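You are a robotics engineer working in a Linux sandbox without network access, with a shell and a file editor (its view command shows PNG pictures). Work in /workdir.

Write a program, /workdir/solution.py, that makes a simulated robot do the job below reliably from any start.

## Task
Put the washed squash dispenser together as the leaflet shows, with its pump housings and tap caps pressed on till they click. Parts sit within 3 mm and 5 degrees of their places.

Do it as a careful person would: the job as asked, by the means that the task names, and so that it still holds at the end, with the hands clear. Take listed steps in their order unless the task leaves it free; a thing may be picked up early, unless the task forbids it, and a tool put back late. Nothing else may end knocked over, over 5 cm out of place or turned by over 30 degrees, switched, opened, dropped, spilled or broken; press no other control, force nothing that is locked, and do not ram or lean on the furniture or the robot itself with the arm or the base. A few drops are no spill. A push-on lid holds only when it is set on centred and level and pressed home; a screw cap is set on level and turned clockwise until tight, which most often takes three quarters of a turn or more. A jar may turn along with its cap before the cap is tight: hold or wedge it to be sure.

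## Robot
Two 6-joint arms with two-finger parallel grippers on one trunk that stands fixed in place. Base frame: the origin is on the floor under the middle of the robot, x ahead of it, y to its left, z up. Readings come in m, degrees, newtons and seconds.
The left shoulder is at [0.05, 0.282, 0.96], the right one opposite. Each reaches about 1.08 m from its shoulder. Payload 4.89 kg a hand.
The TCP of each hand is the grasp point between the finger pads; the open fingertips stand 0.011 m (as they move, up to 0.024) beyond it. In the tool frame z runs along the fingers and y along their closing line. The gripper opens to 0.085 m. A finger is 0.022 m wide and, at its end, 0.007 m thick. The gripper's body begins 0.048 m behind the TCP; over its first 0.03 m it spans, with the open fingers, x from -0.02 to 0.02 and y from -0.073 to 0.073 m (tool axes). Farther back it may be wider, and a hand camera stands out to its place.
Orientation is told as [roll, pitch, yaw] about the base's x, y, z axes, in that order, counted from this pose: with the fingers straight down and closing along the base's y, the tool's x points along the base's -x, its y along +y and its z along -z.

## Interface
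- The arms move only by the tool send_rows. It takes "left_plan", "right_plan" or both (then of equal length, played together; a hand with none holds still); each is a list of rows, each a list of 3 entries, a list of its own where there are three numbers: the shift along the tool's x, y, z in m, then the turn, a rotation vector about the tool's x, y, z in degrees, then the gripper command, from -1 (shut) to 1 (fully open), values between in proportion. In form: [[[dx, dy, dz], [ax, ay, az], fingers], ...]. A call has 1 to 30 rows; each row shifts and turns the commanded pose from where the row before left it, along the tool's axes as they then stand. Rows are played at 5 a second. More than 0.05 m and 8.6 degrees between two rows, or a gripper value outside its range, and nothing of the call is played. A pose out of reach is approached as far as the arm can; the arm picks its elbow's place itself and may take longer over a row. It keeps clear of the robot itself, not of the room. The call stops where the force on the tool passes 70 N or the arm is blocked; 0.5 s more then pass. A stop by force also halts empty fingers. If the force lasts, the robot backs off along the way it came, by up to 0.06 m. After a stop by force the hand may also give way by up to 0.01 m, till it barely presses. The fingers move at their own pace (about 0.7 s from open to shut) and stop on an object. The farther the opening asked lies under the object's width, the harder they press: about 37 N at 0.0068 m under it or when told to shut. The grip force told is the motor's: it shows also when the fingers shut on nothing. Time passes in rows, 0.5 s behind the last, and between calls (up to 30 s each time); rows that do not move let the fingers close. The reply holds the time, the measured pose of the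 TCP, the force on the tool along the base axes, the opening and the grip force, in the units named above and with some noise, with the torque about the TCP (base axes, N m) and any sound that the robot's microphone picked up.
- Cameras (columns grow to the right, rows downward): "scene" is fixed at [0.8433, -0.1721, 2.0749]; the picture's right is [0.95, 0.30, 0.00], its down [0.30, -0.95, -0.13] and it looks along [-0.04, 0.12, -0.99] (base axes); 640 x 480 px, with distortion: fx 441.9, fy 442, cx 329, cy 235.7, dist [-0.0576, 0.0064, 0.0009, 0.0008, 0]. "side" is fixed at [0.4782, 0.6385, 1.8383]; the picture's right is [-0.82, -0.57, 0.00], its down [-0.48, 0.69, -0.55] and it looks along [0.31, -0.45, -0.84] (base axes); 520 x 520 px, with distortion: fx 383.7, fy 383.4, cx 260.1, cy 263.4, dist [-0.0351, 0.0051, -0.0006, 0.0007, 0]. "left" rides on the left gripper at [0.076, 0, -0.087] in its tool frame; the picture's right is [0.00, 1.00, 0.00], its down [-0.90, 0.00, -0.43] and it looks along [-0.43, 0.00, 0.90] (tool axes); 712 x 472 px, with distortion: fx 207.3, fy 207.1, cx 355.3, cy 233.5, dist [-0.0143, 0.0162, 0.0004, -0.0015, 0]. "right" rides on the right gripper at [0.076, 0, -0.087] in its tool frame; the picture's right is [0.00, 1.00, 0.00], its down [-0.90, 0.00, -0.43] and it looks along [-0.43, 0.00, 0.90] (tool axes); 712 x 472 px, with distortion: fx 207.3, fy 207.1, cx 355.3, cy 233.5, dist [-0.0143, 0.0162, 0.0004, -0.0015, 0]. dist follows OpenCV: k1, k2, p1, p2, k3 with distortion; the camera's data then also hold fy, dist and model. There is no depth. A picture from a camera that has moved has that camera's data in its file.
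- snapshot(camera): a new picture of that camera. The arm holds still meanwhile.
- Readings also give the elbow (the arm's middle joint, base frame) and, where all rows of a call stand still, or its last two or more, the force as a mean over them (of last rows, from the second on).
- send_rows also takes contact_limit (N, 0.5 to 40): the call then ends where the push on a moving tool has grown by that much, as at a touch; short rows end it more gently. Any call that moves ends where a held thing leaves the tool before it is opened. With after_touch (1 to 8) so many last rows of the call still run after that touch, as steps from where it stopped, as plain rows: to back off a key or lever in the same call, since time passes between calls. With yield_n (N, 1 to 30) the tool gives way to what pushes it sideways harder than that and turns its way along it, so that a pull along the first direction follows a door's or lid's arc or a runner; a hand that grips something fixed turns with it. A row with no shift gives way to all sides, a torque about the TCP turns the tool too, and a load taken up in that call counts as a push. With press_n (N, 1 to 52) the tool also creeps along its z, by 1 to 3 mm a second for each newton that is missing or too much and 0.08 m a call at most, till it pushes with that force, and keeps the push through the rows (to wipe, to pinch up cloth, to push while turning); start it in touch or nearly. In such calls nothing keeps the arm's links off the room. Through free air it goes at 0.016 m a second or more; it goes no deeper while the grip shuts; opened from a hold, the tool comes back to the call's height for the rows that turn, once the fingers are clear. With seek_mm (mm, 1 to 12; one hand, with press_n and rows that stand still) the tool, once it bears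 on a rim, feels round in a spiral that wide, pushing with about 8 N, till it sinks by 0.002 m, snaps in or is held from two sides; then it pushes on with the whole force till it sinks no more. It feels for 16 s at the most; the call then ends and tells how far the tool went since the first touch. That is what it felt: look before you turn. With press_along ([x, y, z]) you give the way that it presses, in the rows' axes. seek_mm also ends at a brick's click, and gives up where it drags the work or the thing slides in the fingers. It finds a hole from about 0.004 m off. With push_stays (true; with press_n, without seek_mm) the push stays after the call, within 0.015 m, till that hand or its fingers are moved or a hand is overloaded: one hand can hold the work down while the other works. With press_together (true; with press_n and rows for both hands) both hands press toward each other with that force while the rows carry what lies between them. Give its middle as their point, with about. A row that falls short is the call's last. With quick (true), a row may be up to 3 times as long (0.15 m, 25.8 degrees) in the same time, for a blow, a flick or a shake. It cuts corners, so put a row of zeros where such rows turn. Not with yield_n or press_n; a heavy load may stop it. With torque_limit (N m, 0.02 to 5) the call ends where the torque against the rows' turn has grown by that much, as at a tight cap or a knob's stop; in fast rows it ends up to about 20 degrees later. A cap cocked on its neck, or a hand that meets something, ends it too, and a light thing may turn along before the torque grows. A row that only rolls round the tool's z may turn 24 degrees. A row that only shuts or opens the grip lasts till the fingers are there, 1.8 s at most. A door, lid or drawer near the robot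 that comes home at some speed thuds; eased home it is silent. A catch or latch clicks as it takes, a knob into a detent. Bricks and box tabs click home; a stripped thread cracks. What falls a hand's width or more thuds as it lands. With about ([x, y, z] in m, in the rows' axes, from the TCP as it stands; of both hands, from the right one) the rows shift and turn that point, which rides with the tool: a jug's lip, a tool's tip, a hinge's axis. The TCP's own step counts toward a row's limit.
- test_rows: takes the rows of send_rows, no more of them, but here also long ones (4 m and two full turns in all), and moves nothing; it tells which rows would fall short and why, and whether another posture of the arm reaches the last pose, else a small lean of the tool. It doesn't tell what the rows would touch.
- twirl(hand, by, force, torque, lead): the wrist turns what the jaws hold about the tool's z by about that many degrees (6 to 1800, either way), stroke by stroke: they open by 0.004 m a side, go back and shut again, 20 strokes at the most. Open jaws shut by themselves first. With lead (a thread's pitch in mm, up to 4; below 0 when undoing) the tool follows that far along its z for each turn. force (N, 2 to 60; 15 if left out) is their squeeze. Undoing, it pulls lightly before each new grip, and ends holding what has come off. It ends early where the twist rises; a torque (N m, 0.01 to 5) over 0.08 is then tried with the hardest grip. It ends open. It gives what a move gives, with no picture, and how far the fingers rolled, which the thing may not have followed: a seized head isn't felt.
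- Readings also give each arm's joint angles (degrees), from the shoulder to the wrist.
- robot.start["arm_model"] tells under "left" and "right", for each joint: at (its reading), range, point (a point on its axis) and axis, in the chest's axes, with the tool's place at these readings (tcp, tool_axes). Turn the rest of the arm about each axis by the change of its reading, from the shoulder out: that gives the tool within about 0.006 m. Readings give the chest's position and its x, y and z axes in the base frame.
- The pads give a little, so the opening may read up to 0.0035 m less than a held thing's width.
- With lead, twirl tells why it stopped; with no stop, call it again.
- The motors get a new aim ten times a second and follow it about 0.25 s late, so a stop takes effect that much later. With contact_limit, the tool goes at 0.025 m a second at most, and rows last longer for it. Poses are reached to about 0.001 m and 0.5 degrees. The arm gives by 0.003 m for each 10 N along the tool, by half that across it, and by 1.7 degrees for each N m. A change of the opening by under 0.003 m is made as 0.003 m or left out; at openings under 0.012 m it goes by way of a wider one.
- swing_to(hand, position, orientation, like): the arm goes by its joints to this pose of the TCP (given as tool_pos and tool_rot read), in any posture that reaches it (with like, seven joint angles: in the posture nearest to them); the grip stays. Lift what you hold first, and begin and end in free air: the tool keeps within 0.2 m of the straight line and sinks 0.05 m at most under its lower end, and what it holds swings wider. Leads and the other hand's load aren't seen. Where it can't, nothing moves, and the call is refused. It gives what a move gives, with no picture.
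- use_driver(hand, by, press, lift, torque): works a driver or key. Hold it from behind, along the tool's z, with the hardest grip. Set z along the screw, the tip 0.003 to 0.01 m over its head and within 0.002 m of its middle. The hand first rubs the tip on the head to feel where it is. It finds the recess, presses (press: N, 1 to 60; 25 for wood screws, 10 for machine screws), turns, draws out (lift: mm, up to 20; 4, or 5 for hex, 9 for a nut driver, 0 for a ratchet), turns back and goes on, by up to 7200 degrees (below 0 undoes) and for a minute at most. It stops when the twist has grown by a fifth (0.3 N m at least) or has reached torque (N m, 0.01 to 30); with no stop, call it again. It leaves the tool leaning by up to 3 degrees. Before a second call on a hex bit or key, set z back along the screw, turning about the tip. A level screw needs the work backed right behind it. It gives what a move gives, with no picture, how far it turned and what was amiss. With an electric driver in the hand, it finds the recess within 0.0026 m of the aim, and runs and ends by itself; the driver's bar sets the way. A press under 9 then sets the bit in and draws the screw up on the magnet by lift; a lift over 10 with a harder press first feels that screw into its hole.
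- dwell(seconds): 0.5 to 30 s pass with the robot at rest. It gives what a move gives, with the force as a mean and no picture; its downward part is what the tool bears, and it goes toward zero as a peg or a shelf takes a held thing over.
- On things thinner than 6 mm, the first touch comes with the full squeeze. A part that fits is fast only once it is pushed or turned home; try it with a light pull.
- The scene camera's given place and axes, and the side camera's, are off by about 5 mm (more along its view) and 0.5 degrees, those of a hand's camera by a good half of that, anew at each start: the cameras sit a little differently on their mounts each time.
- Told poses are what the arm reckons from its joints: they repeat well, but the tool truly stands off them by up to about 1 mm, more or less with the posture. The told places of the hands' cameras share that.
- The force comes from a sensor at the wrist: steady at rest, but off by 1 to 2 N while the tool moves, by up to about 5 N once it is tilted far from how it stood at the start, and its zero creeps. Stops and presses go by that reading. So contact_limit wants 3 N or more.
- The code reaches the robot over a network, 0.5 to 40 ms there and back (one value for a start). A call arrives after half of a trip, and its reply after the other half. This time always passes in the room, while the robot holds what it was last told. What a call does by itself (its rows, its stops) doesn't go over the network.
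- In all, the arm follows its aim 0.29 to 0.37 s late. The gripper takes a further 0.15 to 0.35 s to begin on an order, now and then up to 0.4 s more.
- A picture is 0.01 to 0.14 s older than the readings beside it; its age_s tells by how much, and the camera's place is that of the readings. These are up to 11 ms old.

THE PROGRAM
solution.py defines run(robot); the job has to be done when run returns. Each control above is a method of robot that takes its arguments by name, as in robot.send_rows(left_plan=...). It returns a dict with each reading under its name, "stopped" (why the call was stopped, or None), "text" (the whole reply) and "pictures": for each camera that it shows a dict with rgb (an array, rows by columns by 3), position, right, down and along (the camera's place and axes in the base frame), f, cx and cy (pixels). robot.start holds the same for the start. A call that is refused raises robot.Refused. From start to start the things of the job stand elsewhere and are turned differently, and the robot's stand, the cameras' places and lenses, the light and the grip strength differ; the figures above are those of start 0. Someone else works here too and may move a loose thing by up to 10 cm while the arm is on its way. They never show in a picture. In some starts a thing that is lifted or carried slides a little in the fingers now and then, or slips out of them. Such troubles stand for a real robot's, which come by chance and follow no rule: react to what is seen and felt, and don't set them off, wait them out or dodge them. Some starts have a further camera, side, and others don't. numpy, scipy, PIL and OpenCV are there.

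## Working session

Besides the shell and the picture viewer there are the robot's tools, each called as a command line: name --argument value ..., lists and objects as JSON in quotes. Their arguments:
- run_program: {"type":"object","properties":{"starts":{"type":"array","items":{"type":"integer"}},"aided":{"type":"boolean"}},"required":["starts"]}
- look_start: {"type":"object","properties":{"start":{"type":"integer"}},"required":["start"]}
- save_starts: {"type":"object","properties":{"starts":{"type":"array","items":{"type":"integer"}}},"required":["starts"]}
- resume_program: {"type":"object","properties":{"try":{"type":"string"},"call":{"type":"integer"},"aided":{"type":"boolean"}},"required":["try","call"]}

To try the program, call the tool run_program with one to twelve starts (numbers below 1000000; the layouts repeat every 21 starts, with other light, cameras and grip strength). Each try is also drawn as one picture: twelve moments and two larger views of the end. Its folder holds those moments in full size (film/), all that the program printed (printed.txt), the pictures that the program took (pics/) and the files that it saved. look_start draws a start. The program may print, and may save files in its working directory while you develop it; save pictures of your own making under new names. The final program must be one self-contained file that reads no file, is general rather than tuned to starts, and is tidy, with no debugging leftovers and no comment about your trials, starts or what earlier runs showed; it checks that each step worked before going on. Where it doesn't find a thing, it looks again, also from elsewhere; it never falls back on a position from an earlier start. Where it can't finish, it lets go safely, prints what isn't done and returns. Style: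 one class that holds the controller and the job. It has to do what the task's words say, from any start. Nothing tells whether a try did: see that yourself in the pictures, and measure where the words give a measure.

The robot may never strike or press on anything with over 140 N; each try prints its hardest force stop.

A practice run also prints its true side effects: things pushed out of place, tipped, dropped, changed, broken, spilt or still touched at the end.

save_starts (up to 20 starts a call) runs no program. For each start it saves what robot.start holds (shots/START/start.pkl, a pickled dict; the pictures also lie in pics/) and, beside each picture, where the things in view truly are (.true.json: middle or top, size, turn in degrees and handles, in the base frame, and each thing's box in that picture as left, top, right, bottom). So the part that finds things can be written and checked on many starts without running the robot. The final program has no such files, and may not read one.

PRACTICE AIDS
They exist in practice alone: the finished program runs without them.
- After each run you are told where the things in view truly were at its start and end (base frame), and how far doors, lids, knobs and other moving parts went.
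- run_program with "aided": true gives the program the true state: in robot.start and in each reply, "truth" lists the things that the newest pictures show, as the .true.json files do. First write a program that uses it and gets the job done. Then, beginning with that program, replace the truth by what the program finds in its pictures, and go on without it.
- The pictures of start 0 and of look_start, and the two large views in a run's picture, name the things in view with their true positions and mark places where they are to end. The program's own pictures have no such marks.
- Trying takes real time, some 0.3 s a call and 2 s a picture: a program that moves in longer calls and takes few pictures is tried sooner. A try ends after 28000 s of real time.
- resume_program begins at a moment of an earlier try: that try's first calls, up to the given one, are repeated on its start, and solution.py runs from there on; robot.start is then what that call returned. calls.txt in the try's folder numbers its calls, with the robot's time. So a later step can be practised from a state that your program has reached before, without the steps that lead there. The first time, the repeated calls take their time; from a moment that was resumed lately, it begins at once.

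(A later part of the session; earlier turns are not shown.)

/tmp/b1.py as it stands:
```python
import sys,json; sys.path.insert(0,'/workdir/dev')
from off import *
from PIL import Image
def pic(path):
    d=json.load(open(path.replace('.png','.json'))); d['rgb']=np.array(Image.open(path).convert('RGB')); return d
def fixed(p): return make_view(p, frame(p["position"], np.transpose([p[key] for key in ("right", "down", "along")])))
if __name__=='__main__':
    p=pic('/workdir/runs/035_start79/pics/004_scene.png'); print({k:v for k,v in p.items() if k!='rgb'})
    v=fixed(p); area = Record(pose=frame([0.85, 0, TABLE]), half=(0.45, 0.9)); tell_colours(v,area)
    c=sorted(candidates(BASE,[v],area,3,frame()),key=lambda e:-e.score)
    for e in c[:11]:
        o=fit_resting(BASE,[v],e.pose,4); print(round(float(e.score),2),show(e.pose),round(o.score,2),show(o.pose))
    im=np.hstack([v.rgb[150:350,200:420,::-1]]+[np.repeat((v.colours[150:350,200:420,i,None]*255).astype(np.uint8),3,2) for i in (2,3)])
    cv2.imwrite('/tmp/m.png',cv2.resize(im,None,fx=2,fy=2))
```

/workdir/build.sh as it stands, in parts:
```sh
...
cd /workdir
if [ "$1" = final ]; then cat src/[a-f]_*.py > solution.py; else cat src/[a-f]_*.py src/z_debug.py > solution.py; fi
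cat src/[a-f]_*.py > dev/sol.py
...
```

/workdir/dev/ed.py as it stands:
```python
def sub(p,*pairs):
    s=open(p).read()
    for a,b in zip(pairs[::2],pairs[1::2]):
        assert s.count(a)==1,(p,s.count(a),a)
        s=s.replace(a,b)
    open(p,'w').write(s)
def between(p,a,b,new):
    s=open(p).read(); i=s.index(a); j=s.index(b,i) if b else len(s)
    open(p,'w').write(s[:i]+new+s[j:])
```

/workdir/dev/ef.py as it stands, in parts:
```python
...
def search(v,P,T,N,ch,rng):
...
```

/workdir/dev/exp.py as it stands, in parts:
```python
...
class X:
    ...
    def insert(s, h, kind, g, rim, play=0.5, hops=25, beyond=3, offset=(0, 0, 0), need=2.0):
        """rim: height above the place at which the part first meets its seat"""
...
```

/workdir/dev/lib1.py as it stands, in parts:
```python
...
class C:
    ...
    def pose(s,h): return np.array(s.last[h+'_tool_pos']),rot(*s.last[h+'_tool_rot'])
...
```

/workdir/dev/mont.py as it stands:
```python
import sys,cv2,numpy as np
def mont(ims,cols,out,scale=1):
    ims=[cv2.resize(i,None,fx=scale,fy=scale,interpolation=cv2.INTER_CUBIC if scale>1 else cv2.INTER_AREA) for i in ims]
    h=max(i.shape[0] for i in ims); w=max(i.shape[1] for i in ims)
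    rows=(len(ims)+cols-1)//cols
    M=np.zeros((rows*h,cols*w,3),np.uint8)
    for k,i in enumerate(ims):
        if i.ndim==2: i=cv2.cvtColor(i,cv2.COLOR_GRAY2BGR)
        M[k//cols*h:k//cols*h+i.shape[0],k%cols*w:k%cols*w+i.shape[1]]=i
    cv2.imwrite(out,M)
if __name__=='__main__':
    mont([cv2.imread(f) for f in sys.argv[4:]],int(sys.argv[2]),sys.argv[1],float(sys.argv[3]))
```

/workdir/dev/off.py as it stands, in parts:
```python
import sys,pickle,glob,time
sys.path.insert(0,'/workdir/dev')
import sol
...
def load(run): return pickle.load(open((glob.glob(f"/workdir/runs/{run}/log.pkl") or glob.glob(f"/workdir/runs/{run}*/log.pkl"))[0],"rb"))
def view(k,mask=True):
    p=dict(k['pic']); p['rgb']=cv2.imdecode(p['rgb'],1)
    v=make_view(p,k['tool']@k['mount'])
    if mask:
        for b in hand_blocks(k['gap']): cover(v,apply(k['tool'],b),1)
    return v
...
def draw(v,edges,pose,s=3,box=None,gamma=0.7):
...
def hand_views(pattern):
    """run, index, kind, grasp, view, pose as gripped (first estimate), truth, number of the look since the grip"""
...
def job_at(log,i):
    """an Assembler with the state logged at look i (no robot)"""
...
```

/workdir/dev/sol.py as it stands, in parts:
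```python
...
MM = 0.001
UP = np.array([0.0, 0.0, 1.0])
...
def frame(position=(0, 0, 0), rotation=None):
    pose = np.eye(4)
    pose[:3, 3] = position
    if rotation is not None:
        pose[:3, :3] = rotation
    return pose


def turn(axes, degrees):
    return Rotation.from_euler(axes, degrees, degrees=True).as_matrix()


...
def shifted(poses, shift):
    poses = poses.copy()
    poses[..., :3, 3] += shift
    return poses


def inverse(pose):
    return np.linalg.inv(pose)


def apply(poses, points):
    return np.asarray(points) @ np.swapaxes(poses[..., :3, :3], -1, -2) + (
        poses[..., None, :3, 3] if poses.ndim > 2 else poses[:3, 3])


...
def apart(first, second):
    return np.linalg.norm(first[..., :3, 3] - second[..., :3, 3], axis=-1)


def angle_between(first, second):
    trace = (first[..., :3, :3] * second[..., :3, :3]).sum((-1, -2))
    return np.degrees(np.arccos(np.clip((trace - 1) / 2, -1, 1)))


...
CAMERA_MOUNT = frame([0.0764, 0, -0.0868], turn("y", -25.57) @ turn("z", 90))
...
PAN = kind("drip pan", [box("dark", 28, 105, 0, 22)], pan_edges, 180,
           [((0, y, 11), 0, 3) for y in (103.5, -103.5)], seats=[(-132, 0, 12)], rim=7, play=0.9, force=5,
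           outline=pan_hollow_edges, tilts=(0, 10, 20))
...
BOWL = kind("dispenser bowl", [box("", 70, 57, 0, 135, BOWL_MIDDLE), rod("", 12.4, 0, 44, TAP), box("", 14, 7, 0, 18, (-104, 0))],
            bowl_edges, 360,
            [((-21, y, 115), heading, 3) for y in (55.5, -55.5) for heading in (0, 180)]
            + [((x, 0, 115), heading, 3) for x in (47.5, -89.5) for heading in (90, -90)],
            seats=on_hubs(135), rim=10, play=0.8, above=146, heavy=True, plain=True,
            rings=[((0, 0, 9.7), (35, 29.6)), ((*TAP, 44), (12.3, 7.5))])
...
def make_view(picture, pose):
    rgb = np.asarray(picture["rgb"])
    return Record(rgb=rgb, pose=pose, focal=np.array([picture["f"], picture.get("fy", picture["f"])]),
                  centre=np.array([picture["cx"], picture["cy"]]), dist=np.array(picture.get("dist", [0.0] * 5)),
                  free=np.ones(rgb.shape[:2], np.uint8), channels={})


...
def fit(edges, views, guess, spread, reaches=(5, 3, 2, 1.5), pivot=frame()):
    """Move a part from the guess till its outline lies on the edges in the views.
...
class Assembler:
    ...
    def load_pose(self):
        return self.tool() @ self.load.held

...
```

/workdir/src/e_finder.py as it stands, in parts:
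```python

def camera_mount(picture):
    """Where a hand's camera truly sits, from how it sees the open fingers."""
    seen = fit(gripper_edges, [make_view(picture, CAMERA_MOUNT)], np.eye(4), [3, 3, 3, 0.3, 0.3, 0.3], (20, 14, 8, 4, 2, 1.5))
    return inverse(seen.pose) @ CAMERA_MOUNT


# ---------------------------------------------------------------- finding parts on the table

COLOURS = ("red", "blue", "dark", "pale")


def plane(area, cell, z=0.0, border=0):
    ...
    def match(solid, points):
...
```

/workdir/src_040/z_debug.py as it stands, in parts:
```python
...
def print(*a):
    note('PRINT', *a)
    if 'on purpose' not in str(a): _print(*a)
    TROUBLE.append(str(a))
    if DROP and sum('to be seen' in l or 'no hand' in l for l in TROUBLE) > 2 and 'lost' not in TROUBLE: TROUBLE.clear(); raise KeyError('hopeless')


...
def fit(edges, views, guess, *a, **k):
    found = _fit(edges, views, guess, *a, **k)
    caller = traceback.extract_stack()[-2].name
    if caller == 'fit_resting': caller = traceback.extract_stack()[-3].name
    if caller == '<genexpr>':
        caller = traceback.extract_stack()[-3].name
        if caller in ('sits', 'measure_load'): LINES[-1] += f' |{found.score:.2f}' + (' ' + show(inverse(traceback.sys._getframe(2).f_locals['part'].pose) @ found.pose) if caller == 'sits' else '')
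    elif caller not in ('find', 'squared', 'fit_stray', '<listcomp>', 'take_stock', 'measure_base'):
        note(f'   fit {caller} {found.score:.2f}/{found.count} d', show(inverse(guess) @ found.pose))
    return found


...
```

View /tmp/m.png

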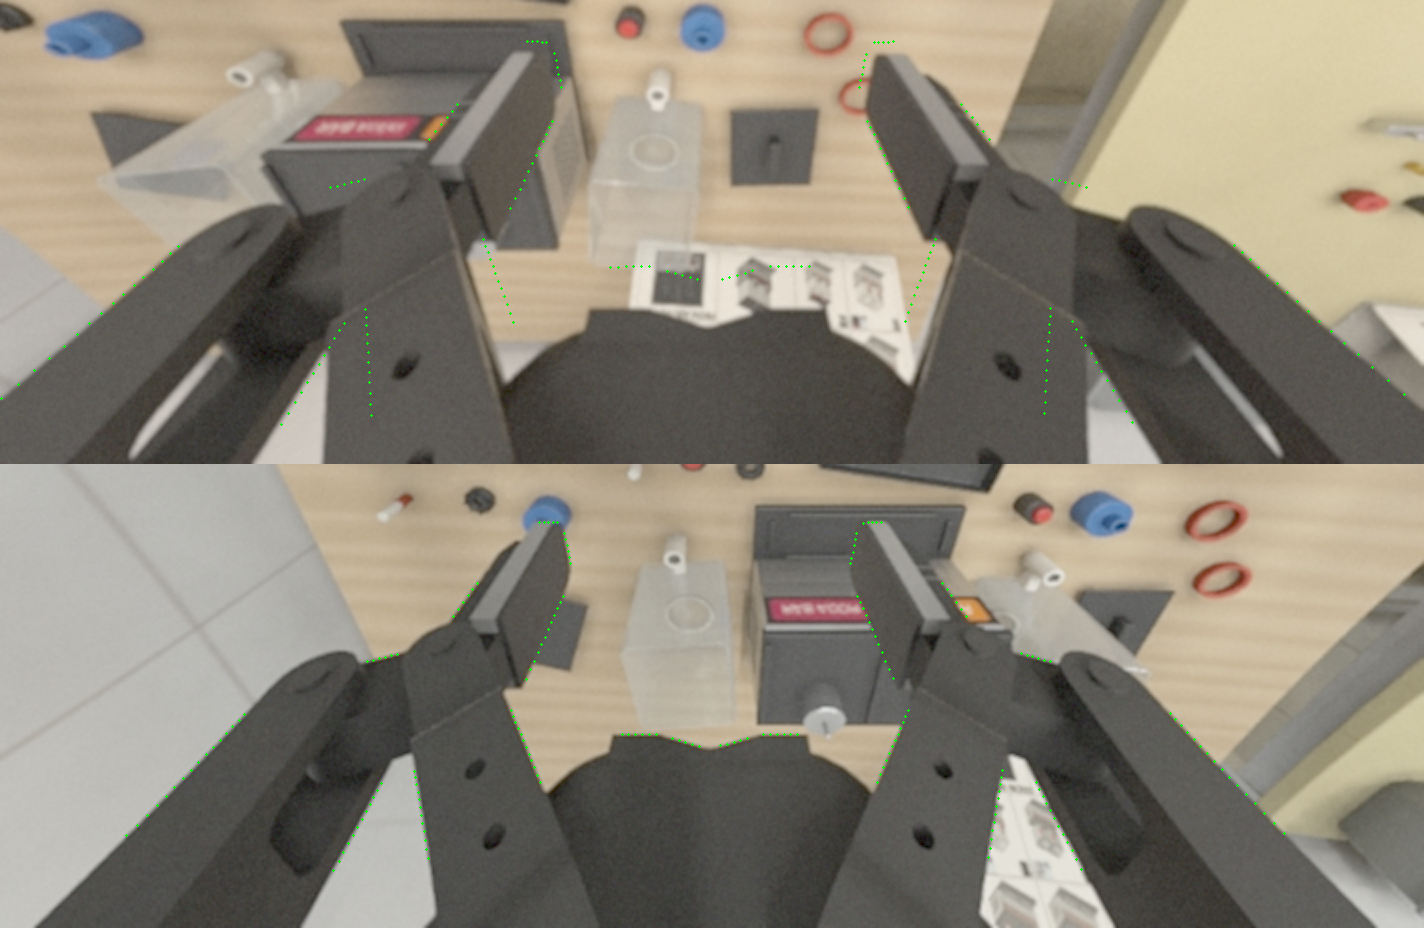

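```bash
cd /workdir && cat > /tmp/m1.py <<'EOF'
import sys; sys.path.insert(0,'/tmp')
from b1 import *
files=sorted(glob.glob('/workdir/shots/*/pics/000_[lr]*[t].png'))+sorted(glob.glob('/workdir/runs/0[34][025]_*/pics/000_[lr]*[t].png'))
R=[]; t=time.time()
for f in files:
    v=make_view(pic(f),CAMERA_MOUNT); S=[3,3,3,.3,.3,.3]
    a=fit(gripper_edges,[v],np.eye(4),S,(20,14,8,4,2,1.5))
    m=[fit(gripper_edges,[v],frame(np.array(s)*MM),S,(20,14,8,4,2,1.5)) for s in product((-5,0,5),(0,),(-6,0,6))]+[fit(gripper_edges,[v],frame(np.array(s)*MM),S,(14,8,4,2,1.5)) for s in product((-5,5),(-4,4),(-6,6))]
    b=max(m,key=lambda f:f.score); c=fit(gripper_edges,[v],frame(b.pose[:3,3]),S,(4,2,1.5))
    R.append((f.split('/')[3],f[-9:-4],a.score,c.score,apart(a.pose,c.pose)/MM,angle_between(a.pose,c.pose),c.pose[:3,3]/MM,sum(x.score>b.score-0.05 for x in m[:9]),sum(x.score>b.score-0.05 for x in m[9:])))
print(len(R),(time.time()-t)/len(R))
for r in sorted(R,key=lambda r:r[2])[:12]: print(r[0],r[1],np.round(r[2:6],2).tolist(),r[6],r[7:])
print('worst after');
for r in sorted(R,key=lambda r:r[3])[:5]: print(r[0],r[1],np.round(r[2:6],2).tolist(),r[6],r[7:])
print(np.std([r[6] for r in R],0), np.abs([r[6] for r in R]).max(0), np.round(np.sort([r[4] for r in R])[-14:],2).tolist(), min(r[7] for r in R), min(r[8] for r in R))
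EOF
OMP_NUM_THREADS=1 python3 /tmp/m1.py
```

```text
216 0.8036610826298043
040_start93 _left [0.33, 0.9, 4.87, 0.29] [ 5.8 -0.2 -9.1] (np.int64(2), np.int64(2))
1045 right [0.35, 0.94, 6.31, 0.25] [-0.4  0.3 -9.2] (np.int64(3), np.int64(2))
1046 right [0.5, 0.92, 3.02, 0.44] [ 2.8 -1.9 -9.6] (np.int64(3), np.int64(0))
032_start71 _left [0.58, 0.9, 1.26, 0.38] [ 3.4  0.2 -8.3] (np.int64(3), np.int64(2))
040_start97 right [0.63, 0.88, 1.19, 0.62] [ 2.1  2.5 -7.7] (np.int64(3), np.int64(2))
1016 right [0.81, 0.81, 0.01, 0.02] [-1.2  3.  -3.6] (np.int64(6), np.int64(1))
030_start50 _left [0.82, 0.82, 0.01, 0.01] [-0.5  3.1 -1.5] (np.int64(6), np.int64(2))
1029 right [0.82, 0.82, 0.01, 0.01] [ 3.7 -1.5 -4.9] (np.int64(8), np.int64(1))
035_start87 right [0.84, 0.84, 0.0, 0.0] [-1.7  0.2  0.4] (np.int64(9), np.int64(2))
030_start58 right [0.84, 0.83, 0.0, 0.0] [ 0.7 -0.8 -7. ] (np.int64(5), np.int64(4))
040_start90 _left [0.84, 0.84, 0.01, 0.01] [ 0.9  0.9 -4.4] (np.int64(6), np.int64(3))
1026 right [0.84, 0.83, 0.01, 0.01] [-2.5 -0.6 -6.3] (np.int64(6), np.int64(3))
worst after
1016 right [0.81, 0.81, 0.01, 0.02] [-1.2  3.  -3.6] (np.int64(6), np.int64(1))
030_start50 _left [0.82, 0.82, 0.01, 0.01] [-0.5  3.1 -1.5] (np.int64(6), np.int64(2))
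1029 right [0.82, 0.82, 0.01, 0.01] [ 3.7 -1.5 -4.9] (np.int64(8), np.int64(1))
030_start58 right [0.84, 0.83, 0.0, 0.0] [ 0.7 -0.8 -7. ] (np.int64(5), np.int64(4))
1026 right [0.84, 0.83, 0.01, 0.01] [-2.5 -0.6 -6.3] (np.int64(6), np.int64(3))
[2.1 1.8 3.3] [5.8 5.7 9.6] [0.01, 0.01, 0.01, 0.02, 0.02, 0.02, 0.02, 0.02, 0.02, 1.19, 1.26, 3.02, 4.87, 6.31] 2 0
```

```bash
cd /workdir && python3 - <<'EOF'
import re
def show(run,pat,n,skip=0):
    L=[l for l in open(f'runs/{run}/notes.txt').read().split('\n')]
    out=[];prev=False
    for l in L:
        if 'fit fitted' in l:
            if not prev: out.append(l)
            prev=True; continue
        prev=False
        if 'find ' not in l: out.append(l)
    idx=[i for i,l in enumerate(out) if '12!' in l or re.search(pat,l)]
    i=idx[skip]; print('\n'.join(x[:120] for x in out[i:i+n])); print('.....')
show('040_start90','== .*dispenser bowl',30,3)
show('040_start92','== .*bowl lid',1,0)
show('040_start99','== .*dispenser bowl',22,1)
EOF
```

```text
== #580 t=1075 dispenser bowl left cost 3.0 lean 24 w3 from [909.5 247.1 881.3] roll 106 to [ 873.5  118.7 1017. ] roll 
   route 28 rows 3.3s
   grip 2.9 35.4N
   look 140 
   fit fitted 0.59/104 d [ 0.2 0.3 -0.3] [ 0.2 0.2 -0.2]
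   look 141 
   fit fitted 0.80/141 d [ 0.4 0.8 -0.3] [ 0.4 0.2 -0.1]
   look 142 
   fit fitted 0.75/133 d [-0. 0.1 0.1] [0. 0. 0.]
   fit line_up 0.16/87 d [ 0.8 -0.5 0. ] [-0. 0. 0.2]
   lower #597 touch [0.1 0.  4.5] F [-0.6  0.   1.2]
   press press_home False 2 steps [-0.4 -0.2  4.4] F [1.9 0.  8.6]
   look 143 
   fit fitted 0.25/45 d [ 0.1 1. -0.8] [ 0.6 0.2 -0.4]
   lower #604 touch [-0.2  0.2  3.6] F [-1.  -0.6  0.8]
   press press_home False 2 steps [-0.5  0.4  3.3] F [ 1.7 -0.5  8.8]
   look 144 
   fit fitted 0.26/46 d [-0.2 1.1 -1. ] [ 0.6 0.3 -0.3]
   lower #611 touch [ 0.7 -0.5 10.9] F [ 0.7 -0.3  0.9]
   press feel_in True 2 steps [ 0.6 -0.5  7.1] F [-0.4 -0.8  0.9]
   press press_home False 3 steps [-0.1 -1.1  4. ] F [1.4 0.  6.5]
   look 145 
   fit fitted 0.25/45 d [ 0.1 1.2 -0.7] [ 0.7 0.1 -0.3]
   lower #621 touch [0.1 0.3 4.2] F [ 0.8 -1.   1.4]
   press press_home False 2 steps [0.1 0.3 4. ] F [ 3.1 -1.   9.1]
   look 146 
   fit fitted 0.27/48 d [-0.2 1.4 -1. ] [ 0.7 0.4 -0.2]
   lower #628 touch [-1.6 -0.7  3.6] F [ 0.4 -0.3  1.7]
   press press_home False 1 steps [-1.7 -1.1  3.6] F [1.4 0.1 6.3]
   look 147 
.....
== #629 t=1127 bowl lid right cost 2.4 lean 40 w60 from [ 834.  -413.8  775.9] roll -63 to [ 879.2  -19.7 1039.4] roll 1
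.....
== #726 t=1224 dispenser bowl left cost 1.1 lean 40 w3 from [862.5 239.9 880.4] roll -74 to [ 811.1   73.7 1015. ] roll 
   route 16 rows 2.3s
   grip 2.8 45.9N
   look 124 
   fit fitted 0.93/143 d [-1. -0.5 -1.2] [ 0.3 0.5 -0.3]
   look 125 
   fit fitted 0.87/134 d [-0.1 -0.1 -0.3] [ 0.1 0. -0. ]
   look 126 
   fit fitted 0.91/140 d [ 0. -0.2 -0. ] [-0.1 -0. -0. ]
   fit line_up 0.71/345 d [-0.7 -2.2 0. ] [ 0. -0. -0.1]
   lower #742 touch [ 0.6 -0.7  5.6] F [-0.8 -0.6  1.6]
   press press_home False 1 steps [ 0.5 -1.   5.6] F [-0.6 -1.6  6.2]
   look 127 
   fit fitted 0.39/59 d [-0.9 -0.1 -0.9] [-1.6 0.4 0.1]
   lower #748 touch [-0.3 -0.3  5. ] F [ 0. -1.  1.]
   press press_home False 2 steps [ 0.5 -0.2  4.9] F [-0.3 -2.1  9.4]
   look 128 
   fit fitted 0.40/61 d [-1.1 -1. -1.1] [-2. 0.5 -0.1]
   lower #755 touch [-1.  -1.1  5.3] F [ 0.  -0.4  0.9]
   press press_home False 2 steps [-0.9 -1.1  5.3] F [-0.3 -1.9  9.8]
   look 129 
   fit fitted 0.42/64 d [-1. 0.2 -1.1] [-1.4 0.5 0. ]
.....
```

```bash
cd /workdir && python3 - <<'EOF'
import sys; sys.path.insert(0,'/workdir/dev')
from ed import *
between('src/e_finder.py','def camera_mount(','# ------','''def camera_mount(picture):
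    """Where a hand's camera truly sits, from how it sees the open fingers."""
    def fitted(shift, reaches):
        return fit(gripper_edges, views, frame(shift), [3, 3, 3, 0.3, 0.3, 0.3], reaches)

    views, shifts = [make_view(picture, CAMERA_MOUNT)], np.array(list(product((-5, 0, 5), (-3, 3), (-10, -5, 0, 6)))) * MM
    best = max((fitted(shift, (20, 14, 8, 4, 2, 1.5)) for shift in shifts), key=lambda found: found.score)
    return inverse(fitted(best.pose[:3, 3], (4, 2, 1.5)).pose) @ CAMERA_MOUNT


''')
sub('src/z_debug.py',"    if caller == 'fit_resting': caller","    if caller == 'fitted' and traceback.extract_stack()[-3].name == '<genexpr>': return found\n    if caller == 'fit_resting': caller")
EOF
./build.sh; cat > /tmp/p5.py <<'EOF'
import sys; sys.path.insert(0,'/workdir/dev')
from off import *
ims=[]
for run,idx in (('040_start90',(142,143)),('040_start99',(126,127))):
    log=load(run)
    for i in idx:
        k=log[i]; im=draw(view(k),bowl_edges,k['tool']@log[i+(i==idx[0])]['load'][1],2,(0,0,712,472),0.8); ims.append(cv2.resize(im,None,fx=.6,fy=.6,interpolation=cv2.INTER_AREA))
cv2.imwrite('/tmp/m.png',np.vstack([np.hstack(ims[:2]),np.hstack(ims[2:])]))
EOF
python3 /tmp/p5.py
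```

```text
(no output)
```

View /tmp/m.png

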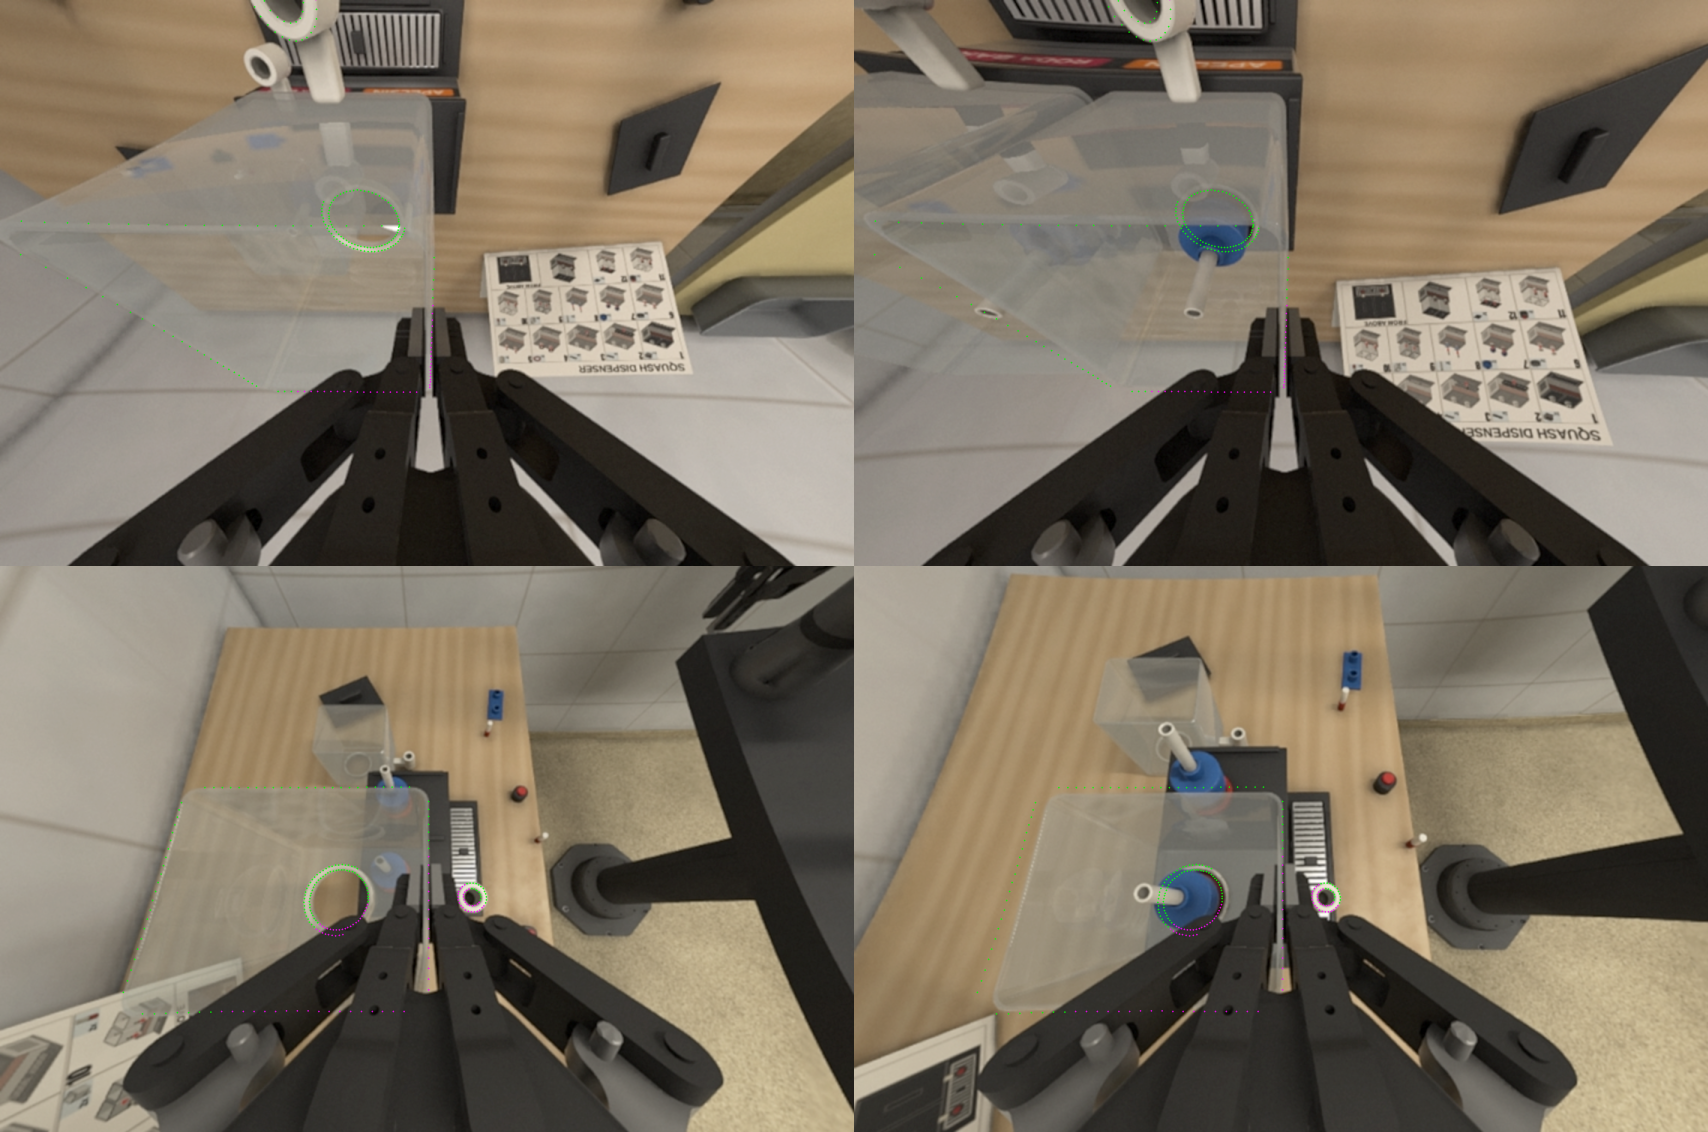

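```bash
cd /workdir && cat > /tmp/p6.py <<'EOF'
import sys; sys.path.insert(0,'/workdir/dev')
from off import *
def wide(log,i):
    j=job_at(log,i); sort=j.load.part.kind; v=view(log[i])
    take=max(n for n in range(i+1) if 'take' in log[n]['tag'].split('/')); g=job_at(log,take).load.grasp; pivot=g.pivot
    now=j.load_pose(); out=[]
    for slide,tip,roll in product((0,3,6,9,12),(-6,0,6),(-3,0,3)):
        guess=shifted(now,-slide*MM*UP)@pivot@frame(rotation=turn('xy',[roll,tip]))@inverse(pivot)
        out.append(fit(sort.held_edges,[v],guess,[2,.5,2,2,3,1.5],pivot=pivot))
    out.sort(key=lambda f:-f.score)
    return f"{sort.name[-4:]} w{g.width/MM:.0f} {out[0].score:.2f} {show(inverse(now@pivot)@out[0].pose@pivot)} n={sum(f.score>out[0].score-.05 for f in out)} now {fit(sort.held_edges,[v],now,[2,.15,.5,.5,1,1],pivot=pivot).score:.2f}"
if __name__=='__main__':
  for run,idx in (('040_start90',(140,141,142,143,144,155,156,157)),('040_start99',(125,126,127,128,139,140)),('040_start90',(217,218,219,220,221))):
    log=load(run)
    for i in idx:
        if log[i]['load']: print(run[-2:],i,log[i]['tag'][-16:],wide(log,i))
EOF
OMP_NUM_THREADS=1 python3 /tmp/p6.py; python3 - <<'EOF'
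import re
def show(run,pat,n,skip=0):
    L=[l for l in open(f'/workdir/runs/{run}/notes.txt').read().split('\n')]
    out=[];prev=False
    for l in L:
        if 'fit fitted' in l:
            if not prev: out.append(l)
            prev=True; continue
        prev=False
        if 'find ' not in l: out.append(l)
    idx=[i for i,l in enumerate(out) if re.search(pat,l)]
    i=idx[skip]; print('\n'.join(x[:120] for x in out[i:i+n])); print('.....')
show('040_start92','== .*bowl lid',26,4)
show('040_start90','== .*bowl lid',16,-1)
EOF
```

```text
90 140 all/install/take bowl w3 0.59 [-0.9 -0.1  0. ] [-0.2 -0.2 -0.2] n=5 now 0.59
90 141 l/fit_in/line_up bowl w3 0.82 [-0.9 -0.2  0.2] [-0.4 -0.2 -0.1] n=4 now 0.80
90 142 l/fit_in/line_up bowl w3 0.75 [ 0.1 -0.2 -0. ] [ 0.  -0.   0.1] n=4 now 0.75
== #687 t=1264 bowl lid left cost 3.8 lean 32 w14 from [924.9 528.8 779.4] roll 88 to [ 873.5  112.  1044. ] roll -12  0
   route 32 rows 2.6s
   grip 14.0 44.9N
   look 158 
   fit fitted 0.67/50 d [ 0.1 -0.2 0.5] [-0.4 -0.2 -0.1]
   look 159 
   fit fitted 0.67/50 d [ 0.1 -0.1 0.4] [-0.3 -0.3 -0.1]
   look 160 
   fit fitted 0.67/50 d [-0. -0.1 0.5] [-0.3 -0.2 -0. ]
   fit line_up 0.74/174 d [ 1.1 1.3 -1.1] [ 0. -0. 0.2]
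   lower #702 touch [0.4 0.3 6.8] F [0.  0.3 1.5]
   press feel_in False 1 steps [0.3 0.2 6.3] F [-0.7  0.6  3.5]
   look 161 
   fit fitted 0.51/38 d [ 2.3 -0.1 0.3] [-0.4 0. -0.2]
   lower #707 touch [-0.4 -0.3  6.5] F [ 0.2 -0.2  2.2]
   press feel_in False 1 steps [-0.4 -0.3  6.4] F [-1.   0.4  3.6]
   look 162 
   fit fitted 0.53/40 d [ 2. -0.1 0.3] [-0.3 -0. -0.1]
   lower #713 touch [ 0.4 -0.7  6.7] F [0.4 0.1 1.7]
   press feel_in False 2 steps [ 0.6 -0.9  6. ] F [-0.8  0.2  5.5]
   look 163 
   fit fitted 0.38/29 d [ 0.2 -0.1 0.3] [-0.2 0.1 -0.3]
   lower #720 touch [0.3 0.9 6.3] F [ 0.1 -0.2  2. ]
   press feel_in False 1 steps [0.7 0.6 5.6] F [-0.4  0.6  3.6]
   look 164 
   fit fitted 0.57/43 d [ 2. -0.1 0.1] [-0.3 0.3 -0.4]
.....
== #997 t=1758 bowl lid right cost 3.7 lean 32 w60 from [ 975.3 -391.   776.2] roll -1 to [ 879.8  -68.  1039.3] roll -8
   route 32 rows 3.7s
   grip 60.0 39.5N
   look 217 
   fit fitted 0.91/74 d [ 0. -0.1 0.2] [ 0.1 -0.1 0.1]
   look 218 
   fit fitted 0.57/46 d [0. 0.2 0.1] [ 0. -0.1 0. ]
   look 219 
   fit fitted 0.11/9 d [0. 0. 0.] [ 0.1 -0.1 0.1]
   fit line_up 0.76/111 d [ 1.1 -0.3 -0.3] [ 0. -0. -0.5]
   lower #1015 touch [0.3 0.2 5.2] F [0.5 0.1 0.6]
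   press feel_in True 1 steps [0.3 0.2 5. ] F [0.5 0.7 2.9]
   press press_home False 4 steps [0.4 0.9 2.5] F [ 1.5  1.1 12.1]
   look 220 
   fit fitted 0.55/46 d [0. 0.7 0.4] [ 2.4 0.1 -0. ]
   lower #1024 touch [-0.1 -0.5  4.1] F [0.5 0.5 1.8]
.....Traceback (most recent call last):
  File "/tmp/p6.py", line 16, in <module>
    if log[i]['load']: print(run[-2:],i,log[i]['tag'][-16:],wide(log,i))
                                                            ~~~~^^^^^^^
  File "/tmp/p6.py", line 4, in wide
    j=job_at(log,i); sort=j.load.part.kind; v=view(log[i])
  File "/workdir/dev/off.py", line 84, in job_at
    j.load=Record(part=[p for p in j.parts if p.kind is sort and not p.seat][0],grasp=g,held=held); j.fingers=0
                       ~~~~~~~~~~~~~~~~~~~~~~~~~~~~~~~~~~~~~~~~~~~~~~~~~~~~~^^^
IndexError: list index out of range
```

```bash
cd /workdir && sed -i 's/\[p for p in j.parts if p.kind is sort and not p.seat\]\[0\],grasp=g/sorted([p for p in j.parts if p.kind is sort],key=lambda p:bool(p.seat))[0],grasp=g/' dev/off.py && sed -i "s/('040_start90',(217,218,219,220,221))/('040_start90',(217,218,219,220,221)),('040_start92',(158,159,160,161,162,163,164))/" /tmp/p6.py && OMP_NUM_THREADS=1 python3 /tmp/p6.py
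```

```text
90 140 all/install/take bowl w3 0.59 [-0.9 -0.1  0. ] [-0.2 -0.2 -0.2] n=5 now 0.59
90 141 l/fit_in/line_up bowl w3 0.82 [-0.9 -0.2  0.2] [-0.4 -0.2 -0.1] n=4 now 0.80
90 142 l/fit_in/line_up bowl w3 0.75 [ 0.1 -0.2 -0. ] [ 0.  -0.   0.1] n=4 now 0.75
90 143 /feel_in/feel_in bowl w3 0.48 [-0.1 -0.2 -4. ] [0.1 0.3 0.1] n=6 now 0.25
90 144 /feel_in/feel_in bowl w3 0.49 [ 0.  -0.1 -3.6] [-0.   0.3  0.1] n=6 now 0.26
90 155 l/fit_in/line_up bowl w3 0.84 [ 0.1 -0.1 -3.5] [-0.2  0.2  0.1] n=6 now 0.67
90 156 l/fit_in/line_up bowl w3 0.77 [ 0.1 -0.1 -3.7] [-0.2  0.2  0.1] n=7 now 0.60
90 157 /feel_in/feel_in bowl w3 0.46 [ 0.  -0.1 -3.9] [0.  0.  0.1] n=6 now 0.21
99 125 l/fit_in/line_up bowl w3 0.87 [ 0.4 -0.1 -0.5] [ 0.1  0.1 -0. ] n=15 now 0.87
99 126 l/fit_in/line_up bowl w3 0.91 [-0.1  0.  -0. ] [ 0.  -0.1 -0. ] n=18 now 0.91
99 127 /feel_in/feel_in bowl w3 0.66 [-0.9 -0.3 -4.5] [-0.8 -0.5 -0.1] n=14 now 0.39
99 128 /feel_in/feel_in bowl w3 0.66 [-0.8 -0.2 -4.9] [-0.8 -0.6 -0.2] n=12 now 0.40
99 139 l/fit_in/line_up bowl w3 0.89 [-0.2 -0.1 -3.8] [-0.1  0.   0.1] n=23 now 0.76
99 140 l/fit_in/line_up bowl w3 0.96 [ 1.2 -0.3 -2.8] [0.5 0.3 0.2] n=26 now 0.80
90 217 all/install/take  lid w60 1.00 [ 3.2 -0.3  0.4] [0.1 0.6 0. ] n=6 now 0.91
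90 218 l/fit_in/line_up  lid w60 0.93 [3.5 0.1 0.2] [-0.1  0.5  0.2] n=11 now 0.57
90 219 l/fit_in/line_up  lid w60 0.79 [ 3.4 -0.1 -5.1] [ 0.3  1.1 -0.5] n=4 now 0.11
90 220 /feel_in/feel_in  lid w60 0.81 [ 1.4 -0.   2.2] [ 1.4 -2.  -1.2] n=2 now 0.55
90 221 /feel_in/feel_in  lid w60 0.80 [2.2 0.3 1.5] [ 0.5 -4.5 -0.4] n=2 now 0.38
92 158 all/install/take  lid w14 0.96 [-4.7  0.   0.5] [-0.6 -0.3 -0. ] n=5 now 0.67
92 159 l/fit_in/line_up  lid w14 0.96 [-4.7  0.   0.4] [-0.4 -0.3 -0. ] n=4 now 0.67
92 160 l/fit_in/line_up  lid w14 0.85 [-4.8 -0.2  0.5] [-0.2 -0.3 -0. ] n=4 now 0.67
92 161 /feel_in/feel_in  lid w14 0.72 [3.2 0.1 2.1] [ 1.   0.5 -0.6] n=2 now 0.51
92 162 /feel_in/feel_in  lid w14 0.60 [ 2.  -0.   1.7] [ 0.9  1.3 -1.2] n=2 now 0.53
92 163 /feel_in/feel_in  lid w14 0.64 [-4.4  0.3  0.6] [-0.2 -0.4  0.1] n=1 now 0.38
92 164 /feel_in/feel_in  lid w14 0.60 [2.3 0.  1.7] [ 1.   1.6 -1.5] n=3 now 0.57
```

```bash
cd /workdir && cat > /tmp/p7.py <<'EOF'
import sys; sys.path.insert(0,'/workdir/dev')
from off import *
out=[]
for pat in sys.argv[2:]:
  for run,i,sort,g,v,pose0,t,n in hand_views(pat):
    if not (sort.plain or sort is PAN) or t is None: continue
    if run!=globals().get('cur'): cur=run; log=load(run)
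    k=log[i]; now=k['tool']@k['load'][1]; pivot=g.pivot
    if angle_between(g.tool,inverse(k['load'][1]))>15: continue
    def fitted(x,slide,tip,spread):
        return fit(sort.held_edges,[v],shifted(now,-slide*MM*UP)@pivot@frame([x*MM,0,0],turn('y',tip))@inverse(pivot),spread,pivot=pivot)
    a=fitted(0,0,0,[2,.15,.5,.5,1,1])
    W=[((x,s,tip),fitted(x,s,tip,[2,.15,2,.5,2,1])) for x,s,tip in product((0,-4.5,4.5),(0,4,8),(0,-5,5))]
    def err(p):
        mid=apply(p,[-0.045*(sort is BOWL),0,0]); low=apply(p,sort.skin)[:,2].min()
        return np.r_[t['centre'][:2]-mid[:2],t['foot_top_z'][0]-low]/MM
    out.append(dict(run=run,i=i,name=sort.name,tag=k['tag'].split('/')[-1],now=err(now),a=(a.score,err(a.pose)),W=[(c,f.score,err(f.pose),apart(f.pose@pivot,now@pivot)/MM,angle_between(f.pose,now)) for c,f in W]))
pickle.dump(out,open(sys.argv[1],'wb')); print(len(out))
EOF
(OMP_NUM_THREADS=1 python3 /tmp/p7.py /tmp/w1.pkl '032*' '026*' & OMP_NUM_THREADS=1 python3 /tmp/p7.py /tmp/w2.pkl '035*' '033*' '034*' '030*'; wait)
cat > /tmp/p8.py <<'EOF'
import pickle,numpy as np
np.set_printoptions(precision=1,suppress=True)
D=pickle.load(open('/tmp/w1.pkl','rb'))+pickle.load(open('/tmp/w2.pkl','rb'))
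for name in ('drip pan','drip grid','dispenser bowl','bowl lid'):
  for tags in (('take','line_up'),('feel_in',)):
    d=[x for x in D if x['name']==name and x['tag'] in tags]
    if not d: continue
    print(name,tags,len(d))
    for margin in (9,0.25,0.15,0.08,0.04):
        E=[]; sw=0; worse=[]
        for x in d:
            b=max(x['W'],key=lambda w:w[1]-0.004*w[3]-0.004*w[4]); s,e=x['a']; e0=e if s>0.7 else x['now']
            if b[1]>s+margin: s,e=b[1],b[2]; sw+=s>0.7
            e=e if s>0.7 else x['now']; E.append(np.linalg.norm(e))
            if E[-1]>np.linalg.norm(e0)+1.5: worse.append((x['run'][1:3]+x['run'][-2:],x['i'],round(E[-1],1)))
        print('   ',margin,'switched',sw,np.percentile(E,[50,90,97,100]),'>3:',(np.array(E)>3).sum(),'worse',str(worse).replace('np.float64','')[:120])
EOF
python3 /tmp/p8.py
```

```text
440Traceback (most recent call last):
  File "/tmp/p7.py", line 5, in <module>
    for run,i,sort,g,v,pose0,t,n in hand_views(pat):
                                    ~~~~~~~~~~^^^^^
  File "/workdir/dev/off.py", line 65, in hand_views
    g=min(sort.grasps,key=lambda g:apart(g.tool,inverse(held0))+angle_between(g.tool,inverse(held0))/1000)
  File "/workdir/dev/off.py", line 65, in <lambda>
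    g=min(sort.grasps,key=lambda g:apart(g.tool,inverse(held0))+angle_between(g.tool,inverse(held0))/1000)
                                                        ^^^^^
NameError: cannot access free variable 'held0' where it is not associated with a value in enclosing scope. Did you mean: 'help'?
Traceback (most recent call last):
  File "/tmp/p8.py", line 3, in <module>
    D=pickle.load(open('/tmp/w1.pkl','rb'))+pickle.load(open('/tmp/w2.pkl','rb'))
                                                        ~~~~^^^^^^^^^^^^^^^^^^^^
FileNotFoundError: [Errno 2] No such file or directory: '/tmp/w2.pkl'
```

```bash
cd /workdir && cat > /tmp/s1.py <<'EOF'
import glob,re,collections,numpy as np
np.set_printoptions(precision=1,suppress=True,linewidth=200)
H=collections.defaultdict(list)
for f in sorted(glob.glob('runs/0[34][025]_*/notes.txt')):
    L=open(f).read().split('\n')
    for i,l in enumerate(L):
        m=re.match(r'   placed (.*?) (True|False)(.*)',l)
        if not m: continue
        src=[x for x in L[i-3:i] if '|' in x][-1]
        fits=[(float(a),np.array(b.split(),float),np.array(c.split(),float)) for a,b,c in re.findall(r'\|([\d.]+) \[(.*?)\] \[(.*?)\]',src)]
        plain=m[1] in('drip grid','dispenser bowl','bowl lid')
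        am=lambda f:f[1][2]>4.5 or plain and np.hypot(*f[1][:2])>3.8
        b=max(fits,key=lambda f:f[0]-.12*am(f))
        H[m[1]].append((b[0],np.hypot(*b[1][:2]),b[1][2],np.hypot(*b[2][:2]),m[2]=='True',f[5:16],m[3]))
for n,h in H.items():
    a=np.array([x[:4] for x in h if x[4]]); print(f'{n:15s}',len(h),len(a),'score',np.percentile(a[:,0]*100,[0,10,50]),'xy',np.percentile(a[:,1],[50,95,100]),'z',np.percentile(a[:,2],[0,50,95,100]),'tilt',np.percentile(a[:,3],[50,95,100]))
for n in ('bowl lid','dispenser bowl','drip grid'):
    print(n,[(x[5][1:3]+x[5][-2:],*np.round(x[:4],1).tolist(),x[6][11:30]) for x in H[n] if x[4] and (x[2]>2 or x[3]>1.5)])
EOF
python3 /tmp/s1.py
```

```text
drip pan        48 39 score [38.  66.8 87. ] xy [3.4 4.7 4.9] z [-8.1 -2.3  0.1  3.9] tilt [0.6 3.1 4.1]
drip grid       39 39 score [ 64.   89.2 100. ] xy [0.5 2.1 6.3] z [-0.1  0.7  1.4  2.5] tilt [1.2 1.8 2.5]
bowl seal       78 78 score [ 91.  97. 100.] xy [0.4 0.7 1.6] z [-0.6  1.   2.9  3.7] tilt [0.1 0.2 0.3]
pump bush       78 78 score [82. 90. 97.] xy [0.4 0.7 0.8] z [-1.7 -0.4  0.7  1.8] tilt [0.2 0.3 0.3]
impeller        75 75 score [61.  71.4 85. ] xy [0.4 0.9 1.1] z [-1.9 -0.4  1.1  2.5] tilt [0.2 0.3 0.3]
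pump housing    76 76 score [78.  85.5 92. ] xy [0.8 1.3 1.6] z [-1.7 -0.2  0.7  1.1] tilt [0.5 0.9 0.9]
spray tube      75 75 score [89.  94.4 99. ] xy [0.4 0.7 0.9] z [-2.1 -1.  -0.1  0.6] tilt [0.3 0.5 0.6]
dispenser bowl  73 73 score [53. 61. 68.] xy [1.1 1.6 2.2] z [-2.1 -0.6  0.3  0.7] tilt [0.4 0.6 1. ]
tap piston      68 68 score [57.  72.  79.5] xy [0.7 1.3 1.6] z [-3.  -2.1 -0.9 -0.4] tilt [0.3 0.6 0.9]
tap cap         67 67 score [70. 76. 80.] xy [2.  2.8 3.3] z [-1.9 -0.8  0.1  0.6] tilt [0.3 0.7 0.9]
bowl lid        65 65 score [86.  95.4 97. ] xy [0.5 1.1 2. ] z [-0.8  0.3  1.1  3.8] tilt [0.3 0.5 3.6]
bowl lid [('4090', 0.9, 2.0, 3.8, 3.6, '')]
dispenser bowl []
drip grid [('3055', 1.0, 0.6, 0.5, 1.8, '[-1.  1.  0.] tilt '), ('3265', 0.6, 4.4, 1.4, 1.6, '[-8. -1.  0.] tilt '), ('3267', 1.0, 0.4, 1.1, 1.7, '[-1. -1.  1.] tilt '), ('3269', 1.0, 0.8, 0.6, 1.6, '[-0. -0.  1.] tilt '), ('3272', 1.0, 0.3, 0.6, 1.7, '[-1. -0. -1.] tilt '), ('3273', 0.9, 6.3, 2.5, 0.2, '[-7.  0.  1.] tilt '), ('3274', 1.0, 0.3, 0.7, 1.5, '[-0.  0.  1.] tilt '), ('3576', 1.0, 0.6, 0.6, 1.7, '[-1.  0. -0.] tilt '), ('3584', 1.0, 0.1, 1.0, 1.7, '[-1. -1. -0.] tilt '), ('4088', 0.9, 0.8, 1.7, 2.5, ''), ('4091', 1.0, 0.9, 1.1, 2.0, ''), ('4092', 1.0, 0.4, 0.8, 1.8, '')]
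```

```bash
cd /workdir && (OMP_NUM_THREADS=1 python3 /tmp/p7.py /tmp/w2.pkl '035*' & OMP_NUM_THREADS=1 python3 /tmp/p7.py /tmp/w3.pkl '030*'; wait); sed -i "s#+pickle.load(open('/tmp/w2.pkl','rb'))#+pickle.load(open('/tmp/w2.pkl','rb'))+pickle.load(open('/tmp/w3.pkl','rb'))#" /tmp/p8.py; python3 /tmp/p8.py
```

```text
85
230
drip pan ('take', 'line_up') 134
    9 switched 0 [ 1.3  2.3  3.3 18.7] >3: 6 worse []
    0.25 switched 69 [ 6.3  9.9 10.3 18.7] >3: 72 worse [('3263', 10, (8.1)), ('3263', 11, (9.1)), ('3264', 22, (7.0)), ('3264', 23, (9.3)), ('3265', 10, (7.9)), ('3265', 11, (
    0.15 switched 81 [ 7.2 10.  10.9 18.7] >3: 83 worse [('3263', 10, (8.1)), ('3263', 11, (9.1)), ('3264', 22, (7.0)), ('3264', 23, (9.3)), ('3265', 10, (7.9)), ('3265', 11, (
    0.08 switched 82 [ 7.3 10.  10.9 18.7] >3: 84 worse [('3263', 10, (8.1)), ('3263', 11, (9.1)), ('3264', 22, (7.0)), ('3264', 23, (9.3)), ('3265', 10, (7.9)), ('3265', 11, (
    0.04 switched 83 [ 7.3 10.  10.9 18.7] >3: 84 worse [('3263', 10, (8.1)), ('3263', 11, (9.1)), ('3264', 22, (7.0)), ('3264', 23, (9.3)), ('3265', 10, (7.9)), ('3265', 11, (
drip grid ('take', 'line_up') 127
    9 switched 0 [1.1 1.6 2.2 7.7] >3: 2 worse []
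    0.25 switched 2 [1.1 1.6 1.9 2.5] >3: 0 worse []
    0.15 switched 2 [1.1 1.6 1.9 2.5] >3: 0 worse []
    0.08 switched 3 [1.1 1.6 1.9 2.5] >3: 0 worse []
    0.04 switched 8 [1.1 1.6 1.9 2.5] >3: 0 worse []
dispenser bowl ('take', 'line_up') 252
    9 switched 0 [ 1.7  2.5  5.4 12.2] >3: 14 worse []
    0.25 switched 4 [1.7 2.4 3.5 8.1] >3: 12 worse []
    0.15 switched 10 [1.7 2.3 3.  8.1] >3: 7 worse []
    0.08 switched 16 [1.7 2.3 3.  8.2] >3: 7 worse []
    0.04 switched 27 [1.7 2.3 2.8 8.2] >3: 6 worse []
dispenser bowl ('feel_in',) 1
    9 switched 0 [1.2 1.2 1.2 1.2] >3: 0 worse []
    0.25 switched 0 [1.2 1.2 1.2 1.2] >3: 0 worse []
    0.15 switched 0 [1.2 1.2 1.2 1.2] >3: 0 worse []
    0.08 switched 0 [1.2 1.2 1.2 1.2] >3: 0 worse []
    0.04 switched 0 [1.2 1.2 1.2 1.2] >3: 0 worse []
bowl lid ('take', 'line_up') 241
    9 switched 0 [ 1.3  3.9 78.6 80.5] >3: 26 worse []
    0.25 switched 17 [ 1.2  2.2 78.6 80.5] >3: 12 worse []
    0.15 switched 18 [ 1.2  2.2 78.6 80.5] >3: 12 worse []
    0.08 switched 20 [ 1.2  2.2 78.6 80.5] >3: 12 worse []
    0.04 switched 29 [ 1.3  2.2 78.5 80.5] >3: 13 worse [('3271', 147, (4.4))]
```

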